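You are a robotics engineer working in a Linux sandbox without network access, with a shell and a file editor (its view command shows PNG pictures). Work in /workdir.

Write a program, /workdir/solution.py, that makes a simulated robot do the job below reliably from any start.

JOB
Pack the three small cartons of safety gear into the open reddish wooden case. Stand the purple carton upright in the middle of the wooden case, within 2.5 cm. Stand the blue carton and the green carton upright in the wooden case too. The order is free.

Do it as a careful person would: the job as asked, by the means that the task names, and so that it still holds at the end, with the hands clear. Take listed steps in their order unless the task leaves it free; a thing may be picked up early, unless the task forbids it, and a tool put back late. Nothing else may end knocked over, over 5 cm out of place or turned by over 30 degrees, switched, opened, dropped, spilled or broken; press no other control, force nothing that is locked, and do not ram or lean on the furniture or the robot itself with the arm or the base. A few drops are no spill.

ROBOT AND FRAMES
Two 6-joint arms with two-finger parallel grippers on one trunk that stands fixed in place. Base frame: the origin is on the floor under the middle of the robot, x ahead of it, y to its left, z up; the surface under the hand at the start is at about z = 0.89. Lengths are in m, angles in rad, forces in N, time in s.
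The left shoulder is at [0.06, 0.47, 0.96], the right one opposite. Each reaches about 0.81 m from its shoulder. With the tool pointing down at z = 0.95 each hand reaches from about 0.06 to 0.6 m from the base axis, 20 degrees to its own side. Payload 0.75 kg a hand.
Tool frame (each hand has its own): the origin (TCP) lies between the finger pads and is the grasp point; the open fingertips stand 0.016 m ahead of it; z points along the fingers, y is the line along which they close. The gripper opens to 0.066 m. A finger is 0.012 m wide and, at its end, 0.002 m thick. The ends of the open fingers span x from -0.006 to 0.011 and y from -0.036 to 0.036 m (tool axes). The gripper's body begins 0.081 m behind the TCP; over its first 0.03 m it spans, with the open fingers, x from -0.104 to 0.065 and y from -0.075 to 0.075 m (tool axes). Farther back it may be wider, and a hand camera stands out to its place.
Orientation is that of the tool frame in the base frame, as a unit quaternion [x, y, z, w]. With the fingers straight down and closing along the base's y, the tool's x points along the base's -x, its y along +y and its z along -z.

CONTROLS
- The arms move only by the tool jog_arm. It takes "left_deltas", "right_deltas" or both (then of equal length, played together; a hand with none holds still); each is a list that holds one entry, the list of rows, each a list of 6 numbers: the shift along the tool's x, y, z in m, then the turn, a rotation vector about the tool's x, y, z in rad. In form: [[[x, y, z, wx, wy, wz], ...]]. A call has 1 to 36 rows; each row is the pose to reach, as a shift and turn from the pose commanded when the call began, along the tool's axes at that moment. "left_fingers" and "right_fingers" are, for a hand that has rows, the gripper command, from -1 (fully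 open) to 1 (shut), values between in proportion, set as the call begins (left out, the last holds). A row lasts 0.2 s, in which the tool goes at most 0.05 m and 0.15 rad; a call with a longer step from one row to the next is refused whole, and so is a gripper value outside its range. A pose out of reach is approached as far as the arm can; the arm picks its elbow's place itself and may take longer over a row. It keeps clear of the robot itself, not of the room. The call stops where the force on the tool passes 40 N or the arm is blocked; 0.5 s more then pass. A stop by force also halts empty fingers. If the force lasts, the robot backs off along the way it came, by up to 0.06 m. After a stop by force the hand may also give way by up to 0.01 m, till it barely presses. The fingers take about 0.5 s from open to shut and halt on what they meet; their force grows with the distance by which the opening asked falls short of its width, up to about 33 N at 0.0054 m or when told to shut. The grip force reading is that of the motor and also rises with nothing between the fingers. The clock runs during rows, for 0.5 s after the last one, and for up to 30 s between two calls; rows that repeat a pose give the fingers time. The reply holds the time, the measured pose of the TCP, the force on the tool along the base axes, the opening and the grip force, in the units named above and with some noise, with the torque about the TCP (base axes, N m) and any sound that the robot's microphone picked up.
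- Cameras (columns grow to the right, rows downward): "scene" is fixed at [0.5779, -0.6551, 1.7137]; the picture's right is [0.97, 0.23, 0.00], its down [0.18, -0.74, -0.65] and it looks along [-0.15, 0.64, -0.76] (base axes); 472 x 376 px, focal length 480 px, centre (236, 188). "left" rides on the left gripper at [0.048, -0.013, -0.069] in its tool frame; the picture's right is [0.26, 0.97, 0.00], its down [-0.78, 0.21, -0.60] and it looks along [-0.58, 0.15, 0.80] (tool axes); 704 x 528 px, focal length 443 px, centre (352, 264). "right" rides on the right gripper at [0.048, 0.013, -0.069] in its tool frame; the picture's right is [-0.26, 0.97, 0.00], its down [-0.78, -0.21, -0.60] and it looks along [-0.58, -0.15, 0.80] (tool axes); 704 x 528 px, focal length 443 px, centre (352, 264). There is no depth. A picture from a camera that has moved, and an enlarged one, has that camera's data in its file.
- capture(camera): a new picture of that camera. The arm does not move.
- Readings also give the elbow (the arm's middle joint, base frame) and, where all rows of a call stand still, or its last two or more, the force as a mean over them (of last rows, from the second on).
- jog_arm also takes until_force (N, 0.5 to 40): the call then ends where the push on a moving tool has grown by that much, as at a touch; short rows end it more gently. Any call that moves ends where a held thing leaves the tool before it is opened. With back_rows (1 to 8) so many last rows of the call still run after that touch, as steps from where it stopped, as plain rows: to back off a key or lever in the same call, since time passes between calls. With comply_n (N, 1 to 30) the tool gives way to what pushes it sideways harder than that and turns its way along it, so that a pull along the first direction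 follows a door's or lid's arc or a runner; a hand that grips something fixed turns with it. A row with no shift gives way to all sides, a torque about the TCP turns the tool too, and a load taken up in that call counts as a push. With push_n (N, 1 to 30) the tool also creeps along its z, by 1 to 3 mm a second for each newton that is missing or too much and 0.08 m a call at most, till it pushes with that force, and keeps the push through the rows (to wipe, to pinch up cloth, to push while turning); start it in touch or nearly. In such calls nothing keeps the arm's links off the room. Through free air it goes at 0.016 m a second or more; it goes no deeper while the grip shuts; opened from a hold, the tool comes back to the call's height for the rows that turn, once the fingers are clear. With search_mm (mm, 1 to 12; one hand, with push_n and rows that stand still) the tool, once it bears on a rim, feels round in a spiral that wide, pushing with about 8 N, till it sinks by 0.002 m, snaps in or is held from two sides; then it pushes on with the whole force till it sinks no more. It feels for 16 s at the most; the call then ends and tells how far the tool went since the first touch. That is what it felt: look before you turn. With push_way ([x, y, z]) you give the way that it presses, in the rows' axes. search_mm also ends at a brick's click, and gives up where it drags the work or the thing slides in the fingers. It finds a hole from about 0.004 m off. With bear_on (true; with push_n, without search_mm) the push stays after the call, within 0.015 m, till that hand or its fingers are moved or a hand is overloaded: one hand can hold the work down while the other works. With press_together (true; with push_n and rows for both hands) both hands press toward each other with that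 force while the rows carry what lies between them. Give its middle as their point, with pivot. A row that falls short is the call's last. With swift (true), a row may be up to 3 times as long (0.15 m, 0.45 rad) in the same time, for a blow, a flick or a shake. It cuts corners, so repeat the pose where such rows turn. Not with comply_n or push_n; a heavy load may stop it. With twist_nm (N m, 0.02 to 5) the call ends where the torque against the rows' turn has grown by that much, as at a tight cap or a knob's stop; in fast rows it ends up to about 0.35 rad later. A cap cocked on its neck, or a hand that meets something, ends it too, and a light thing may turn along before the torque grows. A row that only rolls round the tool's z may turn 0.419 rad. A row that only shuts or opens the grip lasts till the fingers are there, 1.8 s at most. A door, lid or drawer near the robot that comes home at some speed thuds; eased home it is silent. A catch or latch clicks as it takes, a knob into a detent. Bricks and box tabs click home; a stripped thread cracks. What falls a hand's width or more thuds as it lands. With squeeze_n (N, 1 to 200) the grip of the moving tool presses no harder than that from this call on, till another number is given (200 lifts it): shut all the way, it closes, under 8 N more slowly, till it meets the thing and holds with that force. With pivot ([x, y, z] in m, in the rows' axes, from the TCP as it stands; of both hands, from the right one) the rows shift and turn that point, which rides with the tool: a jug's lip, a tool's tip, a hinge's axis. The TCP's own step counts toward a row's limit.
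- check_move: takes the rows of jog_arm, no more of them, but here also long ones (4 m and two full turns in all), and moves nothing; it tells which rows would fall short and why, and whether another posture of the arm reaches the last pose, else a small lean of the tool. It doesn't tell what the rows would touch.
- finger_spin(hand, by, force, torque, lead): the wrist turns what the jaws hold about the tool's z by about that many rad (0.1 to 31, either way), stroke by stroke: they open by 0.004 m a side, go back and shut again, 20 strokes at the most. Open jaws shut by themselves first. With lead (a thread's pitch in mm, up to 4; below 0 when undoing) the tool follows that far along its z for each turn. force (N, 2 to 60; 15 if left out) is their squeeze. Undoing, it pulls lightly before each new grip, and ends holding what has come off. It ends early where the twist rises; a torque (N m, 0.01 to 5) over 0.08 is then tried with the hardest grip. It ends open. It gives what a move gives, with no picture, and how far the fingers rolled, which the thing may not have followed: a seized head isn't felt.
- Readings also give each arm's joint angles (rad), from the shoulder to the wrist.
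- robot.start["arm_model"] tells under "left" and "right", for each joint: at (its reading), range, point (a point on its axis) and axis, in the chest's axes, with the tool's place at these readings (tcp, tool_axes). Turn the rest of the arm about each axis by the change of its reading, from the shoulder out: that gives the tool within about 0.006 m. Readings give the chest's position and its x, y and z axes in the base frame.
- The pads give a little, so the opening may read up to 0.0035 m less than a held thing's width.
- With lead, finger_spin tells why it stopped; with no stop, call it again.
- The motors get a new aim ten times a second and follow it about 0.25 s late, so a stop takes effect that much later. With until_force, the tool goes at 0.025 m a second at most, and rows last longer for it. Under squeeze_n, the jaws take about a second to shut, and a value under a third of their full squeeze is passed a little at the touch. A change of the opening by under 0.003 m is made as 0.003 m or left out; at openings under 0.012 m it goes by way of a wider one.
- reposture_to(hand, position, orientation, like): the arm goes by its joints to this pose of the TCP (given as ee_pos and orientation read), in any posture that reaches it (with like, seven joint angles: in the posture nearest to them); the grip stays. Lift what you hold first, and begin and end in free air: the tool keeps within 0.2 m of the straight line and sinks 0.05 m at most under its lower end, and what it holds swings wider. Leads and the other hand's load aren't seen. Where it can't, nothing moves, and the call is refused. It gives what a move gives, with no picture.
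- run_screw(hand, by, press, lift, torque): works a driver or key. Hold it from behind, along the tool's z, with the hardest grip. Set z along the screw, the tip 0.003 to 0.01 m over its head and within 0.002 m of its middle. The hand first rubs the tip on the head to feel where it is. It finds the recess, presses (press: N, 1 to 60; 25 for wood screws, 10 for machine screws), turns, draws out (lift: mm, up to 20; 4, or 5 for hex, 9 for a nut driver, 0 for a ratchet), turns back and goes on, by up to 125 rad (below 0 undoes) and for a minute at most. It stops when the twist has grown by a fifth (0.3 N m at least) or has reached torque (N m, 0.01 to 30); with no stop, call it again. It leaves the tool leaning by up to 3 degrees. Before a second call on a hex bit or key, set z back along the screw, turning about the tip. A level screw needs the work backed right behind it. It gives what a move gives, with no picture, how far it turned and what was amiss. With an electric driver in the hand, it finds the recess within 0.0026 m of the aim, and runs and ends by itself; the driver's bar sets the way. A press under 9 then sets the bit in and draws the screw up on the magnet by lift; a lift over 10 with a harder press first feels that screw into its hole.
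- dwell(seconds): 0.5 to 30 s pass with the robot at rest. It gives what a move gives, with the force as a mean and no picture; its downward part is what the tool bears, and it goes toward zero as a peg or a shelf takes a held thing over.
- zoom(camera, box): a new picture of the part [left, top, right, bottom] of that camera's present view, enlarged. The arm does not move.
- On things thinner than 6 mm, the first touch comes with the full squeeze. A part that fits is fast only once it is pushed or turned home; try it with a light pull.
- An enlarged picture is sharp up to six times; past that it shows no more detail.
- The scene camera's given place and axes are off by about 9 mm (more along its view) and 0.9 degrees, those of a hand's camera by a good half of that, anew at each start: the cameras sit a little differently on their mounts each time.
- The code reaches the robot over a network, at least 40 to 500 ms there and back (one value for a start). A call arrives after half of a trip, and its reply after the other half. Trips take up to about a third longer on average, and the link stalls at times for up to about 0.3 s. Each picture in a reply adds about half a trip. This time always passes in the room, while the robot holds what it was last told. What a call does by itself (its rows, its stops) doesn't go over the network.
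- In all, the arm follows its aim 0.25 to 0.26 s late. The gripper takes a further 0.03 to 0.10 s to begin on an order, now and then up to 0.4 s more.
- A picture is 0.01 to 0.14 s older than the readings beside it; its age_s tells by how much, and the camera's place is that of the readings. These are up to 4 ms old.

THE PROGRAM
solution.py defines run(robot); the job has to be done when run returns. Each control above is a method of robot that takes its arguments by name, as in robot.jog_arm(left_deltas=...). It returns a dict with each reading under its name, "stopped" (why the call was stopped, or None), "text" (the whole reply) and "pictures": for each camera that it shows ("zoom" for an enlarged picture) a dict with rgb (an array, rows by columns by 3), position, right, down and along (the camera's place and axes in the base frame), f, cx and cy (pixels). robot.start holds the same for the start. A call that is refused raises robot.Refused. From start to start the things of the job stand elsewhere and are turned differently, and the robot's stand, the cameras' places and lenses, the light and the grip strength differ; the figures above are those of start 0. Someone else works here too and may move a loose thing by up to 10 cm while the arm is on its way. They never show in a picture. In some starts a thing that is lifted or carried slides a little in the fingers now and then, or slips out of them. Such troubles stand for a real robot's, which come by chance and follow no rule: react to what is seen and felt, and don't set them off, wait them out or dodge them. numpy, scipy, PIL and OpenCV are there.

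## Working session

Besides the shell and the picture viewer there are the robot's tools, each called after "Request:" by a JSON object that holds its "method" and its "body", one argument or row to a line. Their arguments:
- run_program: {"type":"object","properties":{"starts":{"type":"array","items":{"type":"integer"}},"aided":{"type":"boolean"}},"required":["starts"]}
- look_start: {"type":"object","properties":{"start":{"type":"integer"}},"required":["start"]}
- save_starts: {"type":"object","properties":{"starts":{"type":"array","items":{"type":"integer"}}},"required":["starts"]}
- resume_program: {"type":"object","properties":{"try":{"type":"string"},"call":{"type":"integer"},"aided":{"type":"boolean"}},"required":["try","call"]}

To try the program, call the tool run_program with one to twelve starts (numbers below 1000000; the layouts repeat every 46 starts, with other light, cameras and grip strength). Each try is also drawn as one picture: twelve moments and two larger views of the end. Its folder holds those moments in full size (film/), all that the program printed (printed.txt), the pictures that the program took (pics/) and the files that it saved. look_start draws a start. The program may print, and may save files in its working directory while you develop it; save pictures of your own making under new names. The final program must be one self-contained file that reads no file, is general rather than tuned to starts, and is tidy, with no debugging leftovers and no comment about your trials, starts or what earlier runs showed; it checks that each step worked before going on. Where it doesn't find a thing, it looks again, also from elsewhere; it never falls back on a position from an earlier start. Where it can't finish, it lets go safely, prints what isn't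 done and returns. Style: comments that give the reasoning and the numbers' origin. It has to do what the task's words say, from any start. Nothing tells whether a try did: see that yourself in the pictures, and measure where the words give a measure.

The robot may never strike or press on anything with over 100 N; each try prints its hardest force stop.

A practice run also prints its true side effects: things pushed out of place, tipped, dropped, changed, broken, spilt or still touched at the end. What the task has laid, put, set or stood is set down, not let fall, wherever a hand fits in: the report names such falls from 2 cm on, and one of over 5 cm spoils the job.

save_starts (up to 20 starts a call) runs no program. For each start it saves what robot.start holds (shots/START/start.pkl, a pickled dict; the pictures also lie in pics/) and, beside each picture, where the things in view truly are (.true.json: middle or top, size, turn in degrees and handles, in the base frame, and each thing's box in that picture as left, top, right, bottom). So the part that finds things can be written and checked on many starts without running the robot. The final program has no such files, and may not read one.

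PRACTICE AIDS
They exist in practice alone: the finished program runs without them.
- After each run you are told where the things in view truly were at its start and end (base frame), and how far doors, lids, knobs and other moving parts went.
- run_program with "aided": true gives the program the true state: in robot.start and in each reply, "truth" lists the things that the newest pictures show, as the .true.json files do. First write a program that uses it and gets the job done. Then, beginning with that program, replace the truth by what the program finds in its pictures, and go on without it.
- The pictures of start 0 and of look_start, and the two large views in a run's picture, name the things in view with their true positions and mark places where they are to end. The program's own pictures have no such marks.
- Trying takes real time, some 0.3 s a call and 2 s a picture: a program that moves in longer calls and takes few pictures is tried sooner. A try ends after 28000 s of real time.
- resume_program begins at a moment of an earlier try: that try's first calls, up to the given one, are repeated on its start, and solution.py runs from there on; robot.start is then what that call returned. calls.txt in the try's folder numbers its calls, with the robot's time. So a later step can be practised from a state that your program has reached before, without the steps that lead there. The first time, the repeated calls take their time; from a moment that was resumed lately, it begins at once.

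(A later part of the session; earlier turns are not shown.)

View /workdir/start0/pics/000_scene.png

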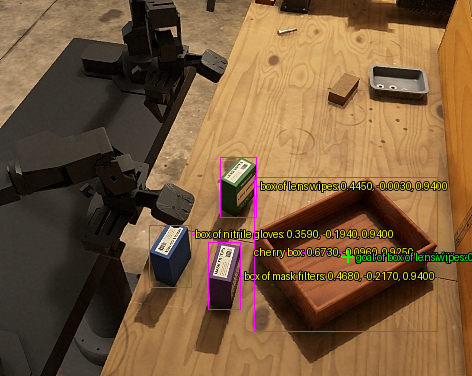

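```bash
cd /workdir && ls runs/007_start0 runs/007_start0/film; head -150 runs/007_start0/printed.txt | cut -c1-190; cat dev/t4.py dev/t5.py dev/t6.py dev/col.py
```

```text
runs/007_start0:
calls.txt
film
film.png
log.pkl
pics
printed.txt
solution.py

runs/007_start0/film:
00_0s.png
01_19s.png
02_42s.png
03_59s.png
04_78s.png
05_98s.png
06_125s.png
07_149s.png
08_178s.png
09_209s.png
10_245s.png
11_278s.png
#0 look scene: C(-13,9,-0;0) P(-18,9,0;5) B(-19,7,0;-0) G(-20,14,0;0)  cal  0.7s
#0 look left: C(-2,-6,-0;-0) p(-6,-6,0;5) b(-6,-9,0;-0) G(-6,-6,0;0)  cal l 0.2s
#0 look right: C(-1,0,-1;-0) P(-3,-1,0;2) B(-3,-2,-0;1) g(-4,-1,0;0)  cal lr 0.2s
#1   l t4 n60 to [ 280  380 1150] miss [-1.   3.8  0.1] 0.8deg F[ 9 -2  6] open 66.0 q4 84
#2   l t5 fingers 66 -> 66.0 force 0.1
#3   r t8 n60 to [ 280 -380 1150] miss [ 0.4 -0.2  1.9] 0.6deg F[9 2 7] open 66.0 q4 83
#4   r t9 fingers 66 -> 66.0 force 0.1
#5 look left: C<672,-97,925> P(-2,-1,0;2) b(-3,-2,-0;0) G(-3,-2,0;0)  cal lr 0.2s
#6 look right: C<675,-92,925> P(2,2,0;1) B(1,2,-0;0) G(-0,1,0;1)  cal lr 0.2s
#7 look scene: c<675,-92,925> P(2,2,0;1) B(1,2,-0;0) G(-1,6,0;1)  cal lr 0.4s
PLAN purple right lean 60 d30 b-0 to (0,-0) cost 0.0/0.3 0.7s
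#8   r t13 n60 to [ 471 -297 1060] miss [-1.2 -2.3 -4.1] 1.2deg F[-16  -4  -7] open 66.0 q4 88
#9   r t14 fingers 66 -> 66.0 force 0.1
#10 look right: C(2,4,-1;0) P(1,2,1;1) B(0,1,-0;0) G(-1,5,0;1)  cal lr 0.2s
#11 look scene: c(2,4,-1;0) P(1,2,1;1) B(0,1,-0;0) g(-1,5,0;1)  cal lr 0.4s
#12   r t17 n60 to [ 469 -215 1035] miss [-0.6  3.3 -0.2] 1.0deg F[2 1 6] open 66.0 q4 72
#13 look right: C(2,4,-1;0) P(1,3,1;1) b(0,3,-0;0) g(-1,6,0;1)  cal lr 0.4s
#14 look scene: c(2,4,-1;0) P(1,3,1;1) B(0,3,-0;0) G(-1,6,-0;1)  cal lr 0.2s
#15   r t19 fingers 66 -> 66.0 force 0.0
#16   r t20 n1 to [ 469 -214 1033] miss [ 0.8  0.4 -2.7] 0.3deg F[16  4 -2] open 66.0 q4 71
#17   r t22 n16 to [ 469 -214  961] miss [ 0.1 -0.2  2.6] 0.6deg F[ 3 -1  6] open 66.0 q4 66
#18 look right: c(2,4,-1;0) P(0,3,1;1) b(0,3,0;0) G(-1,6,0;1)  cal lr 0.2s
#19   r t25 fingers 0 -> 38.9 force 9.4
#20   r t28 n26 to [ 469 -214 1085] miss [-0.3  0.  -6.5] 1.2deg F[ 4  1 -9] open 38.9 q4 76
#21 look right: c(2,4,-1;0) P*[-0,30,l61](0,5,-0;1) b(0,3,0;0) g(-1,6,0;1)  cal lr 0.3s
#22   r t31 n60 to [ 674  -92 1085] miss [-0.2  0.1  5. ] 0.4deg F[-27 -15  -9] open 38.9 q4 43
#23 look right: c(2,4,-1;0) P*[0,30,l57](2,4,7;0) b(0,3,0;0) g(-1,6,0;1)  cal lr 0.1s
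#24 look scene: c(2,4,-1;0) p*[0,30,l57](1,4,7;0) B(0,3,0;0) g(-1,6,0;1)  cal lr 0.2s
#25 look left: C(2,4,-1;0) P*[2,23,l57](1,3,0;0) B(0,2,-0;0) G(-1,5,0;1)  cal lr 0.2s
#26   r t33 n60 to [ 664  -97 1092] miss [ 3.   1.1 -6.5] 0.2deg F[12  5 -2] open 38.9 q4 49
#27 look right: c(2,3,-1;0) P*[1,20,l57](1,3,-3;4) b(0,2,-0;0) g(-1,4,0;1)  cal lr 0.1s
#28 look scene: c(2,3,-1;0) p*[1,20,l57](1,3,-3;4) B(-0,2,-0;0) G(-1,4,0;1)  cal lr 0.2s
#29 look left: C(2,3,-1;0) P*[2,23,l56](1,2,0;4) b(-0,1,-0;0) G(-1,4,0;1)  cal lr 0.2s
#30   r t35 n60 to [ 665  -98 1092] miss [-0.2  0.2 -6.7] 0.8deg F[ 5  2 -6] open 38.9 q4 48
#31 look right: c(2,3,-1;0) P*[1,17,l57](1,3,-7;4) b(-0,1,-0;0) g(-1,4,0;1)  cal lr 0.1s
#32 look scene: c(2,3,-1;0) p*[1,17,l57](1,3,-7;4) B(-0,1,-0;0) G(-1,4,0;1)  cal lr 0.2s
#33 look left: C(2,3,-1;0) P*[1,23,l56](2,3,-1;4) b(-0,1,-0;0) G(-1,3,0;1)  cal lr 0.2s
#34   r t37 n1 to [ 669  -97 1086] miss [-1.9 -1.  10.5] 0.7deg F[-21 -12  -7] open 38.9 q4 48
#35   r t37 n1 to [ 669  -97 1086] miss [-0.3  0.5  4.2] 0.7deg F[1 0 5] open 38.9 q4 47
#36   r t38 n1 to [ 669  -97 1086] miss [-0.5  1.6 -2.1] 0.5deg F[-29 -16 -10] open 38.9 q4 48
#37   r t41 n19 to [676 -93 997] miss [ 0.7 -4.3 -9.7] 0.9deg F[12  7  4] open 38.9 q4 30
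#38 look right: c(2,3,-1;-0) P*[1,22,l57](2,1,-1;4) b(-0,1,-0;0) g(-1,3,0;1)  cal lr 0.1s
#39   r t42 n1 to [677 -93 988] miss [-2.   0.6  2.3] 0.2deg F[-19  -8  -1] open 38.9 q4 30
#40   r t43 n1 to [677 -93 988] miss [0.  0.3 5.8] 0.6deg F[-22 -10  -1] open 38.9 q4 29
#41   r t44 n1 to [677 -93 988] miss [0.7 0.  1.6] 0.4deg F[-19 -10  -1] open 38.9 q4 29
#42   r t44 n2 to [677 -93 985] miss [ 0.1 -0.3 -0.9] 0.2deg F[5 3 6] open 38.9 q4 29
#43   r t46 n4 to [677 -93 972] miss [ 1.7 -0.4  5.3] 0.7deg F[12  5 10] open 38.9 q4 27 TOUCH
#44   r t47 fingers 66 -> 65.9 force 0.1
#45   r t48 n13 to [ 677  -94 1030] miss [  0.3   1.4 -11.9] 1.2deg F[-2 -1 -8] open 65.9 q4 37
#46   r t49 n4 to [ 677  -92 1030] miss [ 0.1 -0.4 -0.6] 0.3deg F[-20 -11  -6] open 65.9 q4 39
#47   r t51 n60 to [ 598 -159 1060] miss [ 1.9  1.9 -0.7] 0.3deg F[ 1  0 -8] open 65.9 q4 81
#48 look right: C(2,3,-1;0) P(1,3,-0;1) b(0,1,-0;0) g(-1,3,0;1)  cal lr 0.1s
#49 look scene: c(2,3,-1;0) P(2,8,0;1) B(0,1,-0;0) g(-1,3,0;1)  cal lr 0.4s
PLAN blue right lean 40 d30 b-0 to (35,-75) cost 0.0/2.4 0.1s
#50   r t54 n60 to [ 349 -254 1060] miss [-3.3 -2.9  4. ] 2.0deg F[12  7  4] open 65.9 q4 78
#51   r t55 fingers 66 -> 65.9 force 0.0
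#52 look right: C(2,4,-1;-0) p(2,9,0;1) B(1,2,0;-0) G(-0,3,0;2)  cal lr 0.1s
#53 look scene: c(2,4,-1;-0) P(2,9,0;1) B(1,2,0;-0) G(-1,3,1;2)  cal lr 0.2s
#54   r t57 n60 to [ 359 -192 1032] miss [-3.4 -3.3  4.5] 1.3deg F[0 1 7] open 65.9 q4 54
#55 look right: C(2,4,-1;-0) p(2,9,0;0) B(1,3,-0;-0) G(-0,3,1;2)  cal lr 0.1s
#56 look scene: c(2,4,-1;-0) P(2,9,0;1) B(1,3,-0;-0) G(-0,3,1;2)  cal lr 0.2s
#57   r t59 fingers 66 -> 65.9 force 0.1
#58   r t59 n1 to [ 360 -191 1036] miss [-1.7  0.1  1.3] 0.7deg F[-11  -4  -6] open 65.9 q4 54
#59   r t60 n1 to [ 360 -191 1036] miss [ 0.6 -0.8  1.4] 0.2deg F[-11  -6  -5] open 65.9 q4 54
#60   r t63 n17 to [ 360 -191  960] miss [0.9 0.1 1.2] 0.4deg F[2 0 7] open 65.9 q4 43
#61 look right: c(2,4,-1;-0) p(2,9,0;1) B(1,3,-0;-0) g(-0,3,1;2)  cal lr 0.1s
#62   r t66 fingers 0 -> 39.1 force 7.7
#63   r t68 n27 to [ 361 -191 1085] miss [-0.8  0.2 -3.6] 0.6deg F[ 1  3 -9] open 39.1 q4 61
#64 look right: C(2,4,-1;-0) p(2,9,0;1) B*[4,-7,l34](1,3,-1;0) g(-0,3,1;2)  cal lr 0.1s
#65   r t69 n10 to [ 360 -191 1126] miss [ 1.3 -0.6 -0.5] 0.4deg F[ 1  0 -8] open 39.1 q4 68
#66   r t72 n60 to [ 558 -114 1122] miss [-0.6  0.3 -0.6] 0.7deg F[-21 -17 -14] open 39.1 q4 80
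#67 look right: c(2,4,-1;-0) p(2,9,0;1) B*[4,-7,l34](3,3,1;0) g(-0,3,1;2)  cal lr 0.1s
#68 look scene: c(2,4,-1;-0) P(2,9,0;1) B*[6,-3,l34](-0,2,4;1) g(-0,3,1;2)  cal lr 0.4s
#69 look left: C(2,4,-1;-0) P(33,-29,-13;-60)LYING B*[4,-7,l34](1,3,0;1) G(-0,3,1;2)  cal lr 0.3s
#70   r t74 n1 to [ 560 -117 1122] miss [0.7 1.  1.8] 0.4deg F[9 5 3] open 39.1 q4 80
#71   r t78 n21 to [ 585 -100 1027] miss [-0.1  0.8 -6. ] 0.3deg F[28 20  6] open 39.1 q4 61
#72 look right: c(2,4,-1;-0) B*[4,-7,l34](3,3,2;1) g(-0,3,1;2)  cal lr 0.1s
#73   r t78 n3 to [ 585 -100 1015] miss [-1.   1.1 -0.8] 0.3deg F[26 20  6] open 39.1 q4 59
#74   r t80 n4 to [ 585 -100 1002] miss [ 0.3 -0.6  6.9] 0.8deg F[24 18  7] open 39.1 q4 56 TOUCH
#75   r t81 fingers 66 -> 66.0 force 0.0
#76   r t82 n6 to [ 585 -101 1033] miss [-0.  -0.9  1. ] 0.3deg F[-15 -10  -9] open 66.0 q4 61
#77   r t84 n60 to [ 534 -146 1060] miss [0.5 0.8 6.6] 0.5deg F[-1  0 -8] open 66.0 q4 90
#78 look right: C(2,4,-1;-0) P(2,5,-0;0) B(2,4,-0;0) g(-0,3,1;2)  cal lr 0.4s
#79 look scene: c(2,4,-1;-0) P(2,8,0;1) b(2,4,-0;0) G(-0,3,1;2)  cal lr 0.6s
PLAN green right lean 50 d10 b-0 to (55,-75) cost 0.0/1.4 0.1s
#80   r t86 n60 to [ 420  -67 1060] miss [ 1.4 -0.1  3.8] 1.0deg F[20 20 10] open 66.0 q4 84
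#81   r t88 fingers 66 -> 66.0 force 0.1
#82 look right: c(2,4,-1;-0) p(2,8,0;1) b(1,4,-0;1) G(-0,3,0;1)  cal lr 0.1s
#83 look scene: c(2,4,-1;-0) P(2,8,0;1) b(1,4,-0;1) G(-0,3,1;1)  cal lr 0.3s
#84   r t90 n60 to [ 445    0 1031] miss [-1.3 -1.5 -0.8] 0.7deg F[15 17  2] open 66.0 q4 36
#85 look right: C(2,4,-1;-0) p(1,8,0;1) b(1,4,-0;0) G(-0,3,0;1)  cal lr 0.1s
#86 look scene: C(1,5,0;0) P(1,7,0;1) b(1,3,-0;0) g(-0,2,0;1)  cal lr 0.6s
#87   r t92 fingers 66 -> 66.0 force 0.0
#88   r t94 n12 to [445  -1 980] miss [ 2.5 -2.1  8.6] 1.0deg F[2 1 7] open 66.0 q4 29
#89 look right: C(1,5,0;0) p(1,7,0;1) b(1,4,-0;1) G(-0,3,0;1)  cal lr 0.1s
#90   r t95 n1 to [445   0 980] miss [-0.9  0.9 -0.3] 0.3deg F[1 0 5] open 66.0 q4 29
#91   r t98 fingers 0 -> 38.9 force 9.3
   STOPPED t: 101.3 | left_ee_pos: [0.2812, 0.3872, 1.1492] | left_orientation: [0.443, 0.844, -0.127, 0.275] | left_ft_force: [0.3, 0.9, -0.2] | left_wrist_torque: [0.01, -0.01, -0.02] | le
Trying anew, because the right arm was stopped: stopped in row 7 (right hand): the held thing left the tool; the commanded pose is now the measured one
#93   r t103 fingers 55 -> 55.4 force 0.0
#94   r t106 n60 to [ 280 -380 1150] miss [-1.2  3.8 -5.5] 0.6deg F[8 2 7] open 55.4 q4 83
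#95   r t108 fingers 66 -> 66.0 force 0.0
#96 look left: C<674,-91,925> P(1,7,0;1) B(1,3,-0;0) G(1,1,-0;1)  cal lr 0.3s
#97 look right: C<674,-91,925> P(1,6,0;1) B(1,4,-0;0) G(0,3,0;1)  cal lr 0.1s
#98 look scene: C<674,-91,925> P(1,6,0;1) B(1,4,-0;0) G(-0,3,0;1)  cal lr 0.1s
PLAN green right lean 50 d10 b-0 to (-55,75) cost 0.0/1.7 0.1s
#99   r t112 n60 to [ 427  -33 1060] miss [  8.   -6.1 -12.3] 1.6deg F[-19 -22 -13] open 66.0 q4 95
#100   r t113 fingers 66 -> 66.0 force 0.1
#101 look right: C(1,5,0;0) p(1,6,0;1) b(1,4,-0;0) G(0,3,0;0)  cal lr 0.1s
#102 look scene: C(1,5,0;0) P(1,6,0;1) B(1,4,0;0) g(0,3,0;0)  cal lr 0.3s
#103   r t116 n60 to [ 447   44 1031] miss [ 2.7  4.  -9.7] 1.1deg F[19 21  3] open 66.0 q4 47
#104 look right: c(1,5,0;0) p(1,6,0;1) b(1,4,0;0) G(0,3,0;0)  cal lr 0.1s
#105 look scene: C(1,5,0;0) P(1,6,0;1) B(1,4,0;1) g(0,3,0;0)  cal lr 0.3s
#106   r t117 fingers 66 -> 66.0 force 0.1
#107   r t118 n1 to [ 447   44 1022] miss [ 1.7  3.5 -2.1] 0.3deg F[18 20  2] open 66.0 q4 45
#108   r t119 n1 to [ 447   44 1022] miss [-0.5  0.6 -0.9] 0.1deg F[19 18  1] open 66.0 q4 45
#109   r t121 n10 to [447  44 980] miss [ 0.9 -1.9 10.6] 1.2deg F[2 2 6] open 66.0 q4 39
#110 look right: c(1,5,0;0) p(1,6,0;1) b(1,4,0;1) G(0,3,0;0)  cal lr 0.1s
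#111   r t122 n1 to [447  44 980] miss [ 0.1 -0.5  2. ] 0.2deg F[-15 -15  -1] open 66.0 q4 39
#112   r t125 fingers 0 -> 38.9 force 9.7
   STOPPED t: 127.1 | left_ee_pos: [0.2811, 0.3875, 1.1495] | left_orientation: [0.443, 0.844, -0.127, 0.275] | left_ft_force: [0.8, 0.0, -0.1] | left_wrist_torque: [-0.01, -0.03, -0.01] | l
Trying anew, because the right arm was stopped: stopped in row 5 (right hand): the held thing left the tool; the commanded pose is now the measured one
#114   r t128 fingers 55 -> 55.1 force 0.0
#115   r t132 n60 to [ 280 -380 1150] miss [-10.1   1.7  -1.5] 1.7deg F[8 2 8] open 55.1 q4 84
#116   r t134 fingers 66 -> 66.0 force 0.0
#117 look left: C<674,-91,925> P(1,6,0;1) B(1,4,0;0) G(1,1,-0;1)  cal lr 0.3s
#118 look right: C<674,-91,925> P(1,6,0;1) B(1,4,0;0) G(0,3,0;1)  cal lr 0.1s
#119 look scene: C<674,-91,925> P(1,6,0;1) B(1,4,0;0) G(0,3,0;1)  cal lr 0.1s
PLAN green right lean 50 d10 b-0 to (-55,75) cost 0.0/1.7 0.1s
#120   r t138 n60 to [ 423  -28 1060] miss [-0.9 -1.   0.2] 1.3deg F[-19 -23 -12] open 66.0 q4 94
#121   r t139 fingers 66 -> 66.0 force 0.1
#122 look right: C(1,5,-0;-0) p(1,6,0;1) b(1,4,0;0) G(0,3,0;0)  cal lr 0.1s
#123 look scene: C(1,5,-0;-0) P(1,6,0;1) B(1,4,0;0) G(0,3,0;0)  cal lr 0.1s
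#124   r t141 n60 to [ 446   50 1031] miss [ -2.6   6.1 -11.7] 1.9deg F[17 20  2] open 66.0 q4 46
#125 look right: c(1,5,0;-0) p(1,6,0;1) b(1,4,0;0) G(0,3,0;0)  cal lr 0.1s
#126 look scene: C(1,5,0;-0) P(1,6,0;1) B(1,4,0;0) G(-10,3,-0;22)  cal lr 0.3s
#127   r t142 n4 to [ 443   56 1032] miss [ 0.6  1.3 -0.5] 0.4deg F[-4 -4 -8] open 66.0 q4 47
#128   r t143 n60 to [ 436   50 1031] miss [ 2.  -1.5  5.1] 0.5deg F[-21 -18  -6] open 66.0 q4 65
#129 look right: c(1,5,-0;-0) p(1,6,0;1) b(1,4,0;1) G(18,95,-29;78)LYING  cal lr 0.3s
#130 look scene: C(1,5,-0;-0) P(1,6,0;1) B(1,4,0;1)  cal lr 0.2s
Trying anew, because a thing is gone from its place
#131   r t148 n60 to [ 280 -380 1150] miss [-6.7  0.8 -5.4] 1.5deg F[8 2 6] open 66.0 q4 84
#132   r t149 fingers 66 -> 66.0 force 0.0
#133 look left: C<674,-91,925> P(1,6,0;1) B(1,4,0;1) G(1,2,-0;1)  cal lr 0.3s
#134 look right: C<674,-91,925> P(1,6,0;1) B(1,5,0;0) G(1,3,0;1)  cal lr 0.1s
#135 look scene: C<674,-91,925> P(1,6,0;1) B(1,5,0;0) G(1,3,0;1)  cal lr 0.1s
PLAN green right lean 50 d10 b-0 to (-55,75) cost 0.0/1.7 0.1s
#136   r t153 n60 to [ 423  -28 1060] miss [-5.4  2.2 -6.1] 1.4deg F[-18 -21 -13] open 66.0 q4 94
#137   r t154 fingers 66 -> 66.0 force 0.0
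#138 look right: C(1,5,-0;-0) p(1,6,0;1) b(1,5,0;0) G(1,3,-0;0)  cal lr 0.1s
import sys,pickle,time;sys.path.insert(0,'dev')
from core import *
from col import truth
np.set_printoptions(precision=1,suppress=True,linewidth=170)
def err(W,n,x):
    P=W.pose(n);d=(P[:3,3]-x['centre'])*1000
    return f"{n[0]}({d[0]:.0f},{d[1]:.0f},{d[2]:.0f};{(np.degrees(yaw_of(P))-x['yaw']+90)%180-90:.0f}{'' if abs(P[2,2])>.9 else ' LYING'})"
for s in map(int,sys.argv[1:]):
    d=pickle.load(open(f'shots/{s}/start.pkl','rb'));tr=truth(s);W=World(d);t0=time.time();o=[]
    for c in ('scene','left','right'): o.append(''.join(n[0] for n in W.observe(c,d['pictures'][c])))
    print(s,o,list(W.calibrated.values()),' '.join(err(W,n,tr[n]) if n in tr else n for n in W.known()),round(time.time()-t0,1),flush=True)
import sys,pickle,time;sys.path.insert(0,'dev')
import core
from core import *
from col import truth
np.set_printoptions(precision=3,suppress=True,linewidth=170)
s=int(sys.argv[1]);cams=sys.argv[2].split(',');names=sys.argv[3].split(',')
d=pickle.load(open(f'shots/{s}/start.pkl','rb'));tr=truth(s);W=World(d)
old=Picture.fit
def fit(self,name,e,sp,sc):
    f=old(self,name,e,sp,sc)
    if name in names and cur==cams[-1]:
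        if f:
            P=W.camera(cur)@f.view
            print(name,(P[:3,3]-tr[name]['centre'])*1000 if name in tr else P[:3,3],'up %.2f yaw %.0f'%(P[2,2],(np.degrees(yaw_of(P))-tr[name]['yaw']+90)%180-90),'sur %.1f agree %.2f whole %.2f clash %.2f merit %.2f'%(f.surprise,f.agree,f.whole,f.clash,f.agree*np.sqrt(f.whole)-f.clash))
        else: print(name,None)
    return f
Picture.fit=fit
for cur in cams: print(cur,W.observe(cur,d['pictures'][cur]))
import sys,pickle;sys.path.insert(0,'dev')
from core import *
from PIL import Image
out=[]
for a in sys.argv[1:]:
    s,c=a.split(':');d=pickle.load(open(f'shots/{s}/start.pkl','rb'));p=Picture(d['pictures'][c]);p.sort_colours()
    im=np.zeros_like(p.rgb);im[p.wood]=(200,180,120);im[p.grey]=(70,70,70)
    for n,col in dict(case=(200,60,20),purple=(170,0,220),blue=(0,90,255),green=(0,220,0)).items(): im[p.masks[n]]=col
    o=np.vstack([np.clip(p.rgb*1.2,0,255),im]).astype(np.uint8);out.append(cv2.resize(o,(int(o.shape[1]*1000/o.shape[0]),1000)))
Image.fromarray(np.hstack(out)).save('dev/a.png')
import sys;sys.path.insert(0,'dev')
from kin import *
import json,cv2
from scipy.optimize import least_squares
import itertools
NAMES={'box of mask filters':'purple','box of nitrile gloves':'blue','box of lens wipes':'green','cherry box':'case'}
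def truth(s):
    o={}
    for c in ('scene','left','right'):
        for x in json.load(open(f'shots/{s}/pics/000_{c}.true.json'))['things']:
            if x['name'] in NAMES and 'centre' in x: o[NAMES[x['name']]]=x
    return o
SG=np.array(list(itertools.product((-.5,.5),repeat=3)))
def corners(x): return (SG*x['size'])@rz(np.radians(x['yaw'])).T+x['centre']
def camT(p): return T(np.c_[p['right'],p['down'],p['along']],p['position'])
def proj(p,C,P):
    v=(P-C[:3,3])@C[:3,:3];return v[:,:2]/v[:,2:]*p['f']+[p['cx'],p['cy']]
def ex(v): return T(Ro.from_rotvec(v[3:]).as_matrix(),v[:3])
def boxcam(p,things):
    H,W=p['rgb'].shape[:2]
    def res(v):
        r=list(v[:3]/.01)+list(v[3:]/.03)
        for x in things:
            if 'size' in x and 'centre' in x and 'box' in x and x['name'] in NAMES:
                u=proj(p,camT(p)@ex(v),corners(x));b=np.r_[u.min(0),u.max(0)]
                for k in range(4):
                    if 0<x['box'][k]<(W,H)[k%2]: r.append((b[k]-x['box'][k])/.6)
        return r
    o=least_squares(res,np.zeros(6),x_scale=.01);return o.x,np.abs(o.fun[6:]).max() if len(o.fun)>6 else 0
if __name__=='__main__':
  out=[]
  for s in range(46):
    d=pickle.load(open(f'shots/{s}/start.pkl','rb'));p=d['pictures']['scene']
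    th=json.load(open(f'shots/{s}/pics/000_scene.true.json'))['things']
    v,e=boxcam(p,th);C=camT(p)@ex(v)
    im=p['rgb'].astype(float);line=f'{s} {(v[:3]*1000).round()} {np.degrees(v[3:]).round(1)} {e:.1f} '
    hsv=cv2.cvtColor((cv2.GaussianBlur(im,(0,0),1)/255).astype(np.float32),cv2.COLOR_RGB2HSV)
    for n,x in truth(s).items():
        m=np.zeros(im.shape[:2],np.uint8);cv2.fillConvexPoly(m,cv2.convexHull(proj(p,C,corners(x)).astype(np.int32)),1);m=cv2.erode(m,np.ones((5,5)))>0
        h=hsv[m];h=h[h[:,1]>.3]
        if n!='case': h=h[(h[:,0]>60)&(h[:,0]<345)]
        if len(h): line+=f"| {n[0]} H{np.percentile(h[:,0],[10,50,90]).round().astype(int)} S{np.median(h[:,1]):.2f}"
    h=hsv.reshape(-1,3);h=h[(h[:,1]>.35)&(h[:,2]>.3)&(h[:,0]>22)&(h[:,0]<60)]
    print(line,'| bench',np.percentile(h[:,0],[10,50,90]).round(),np.median(h[:,1]).round(2))
```

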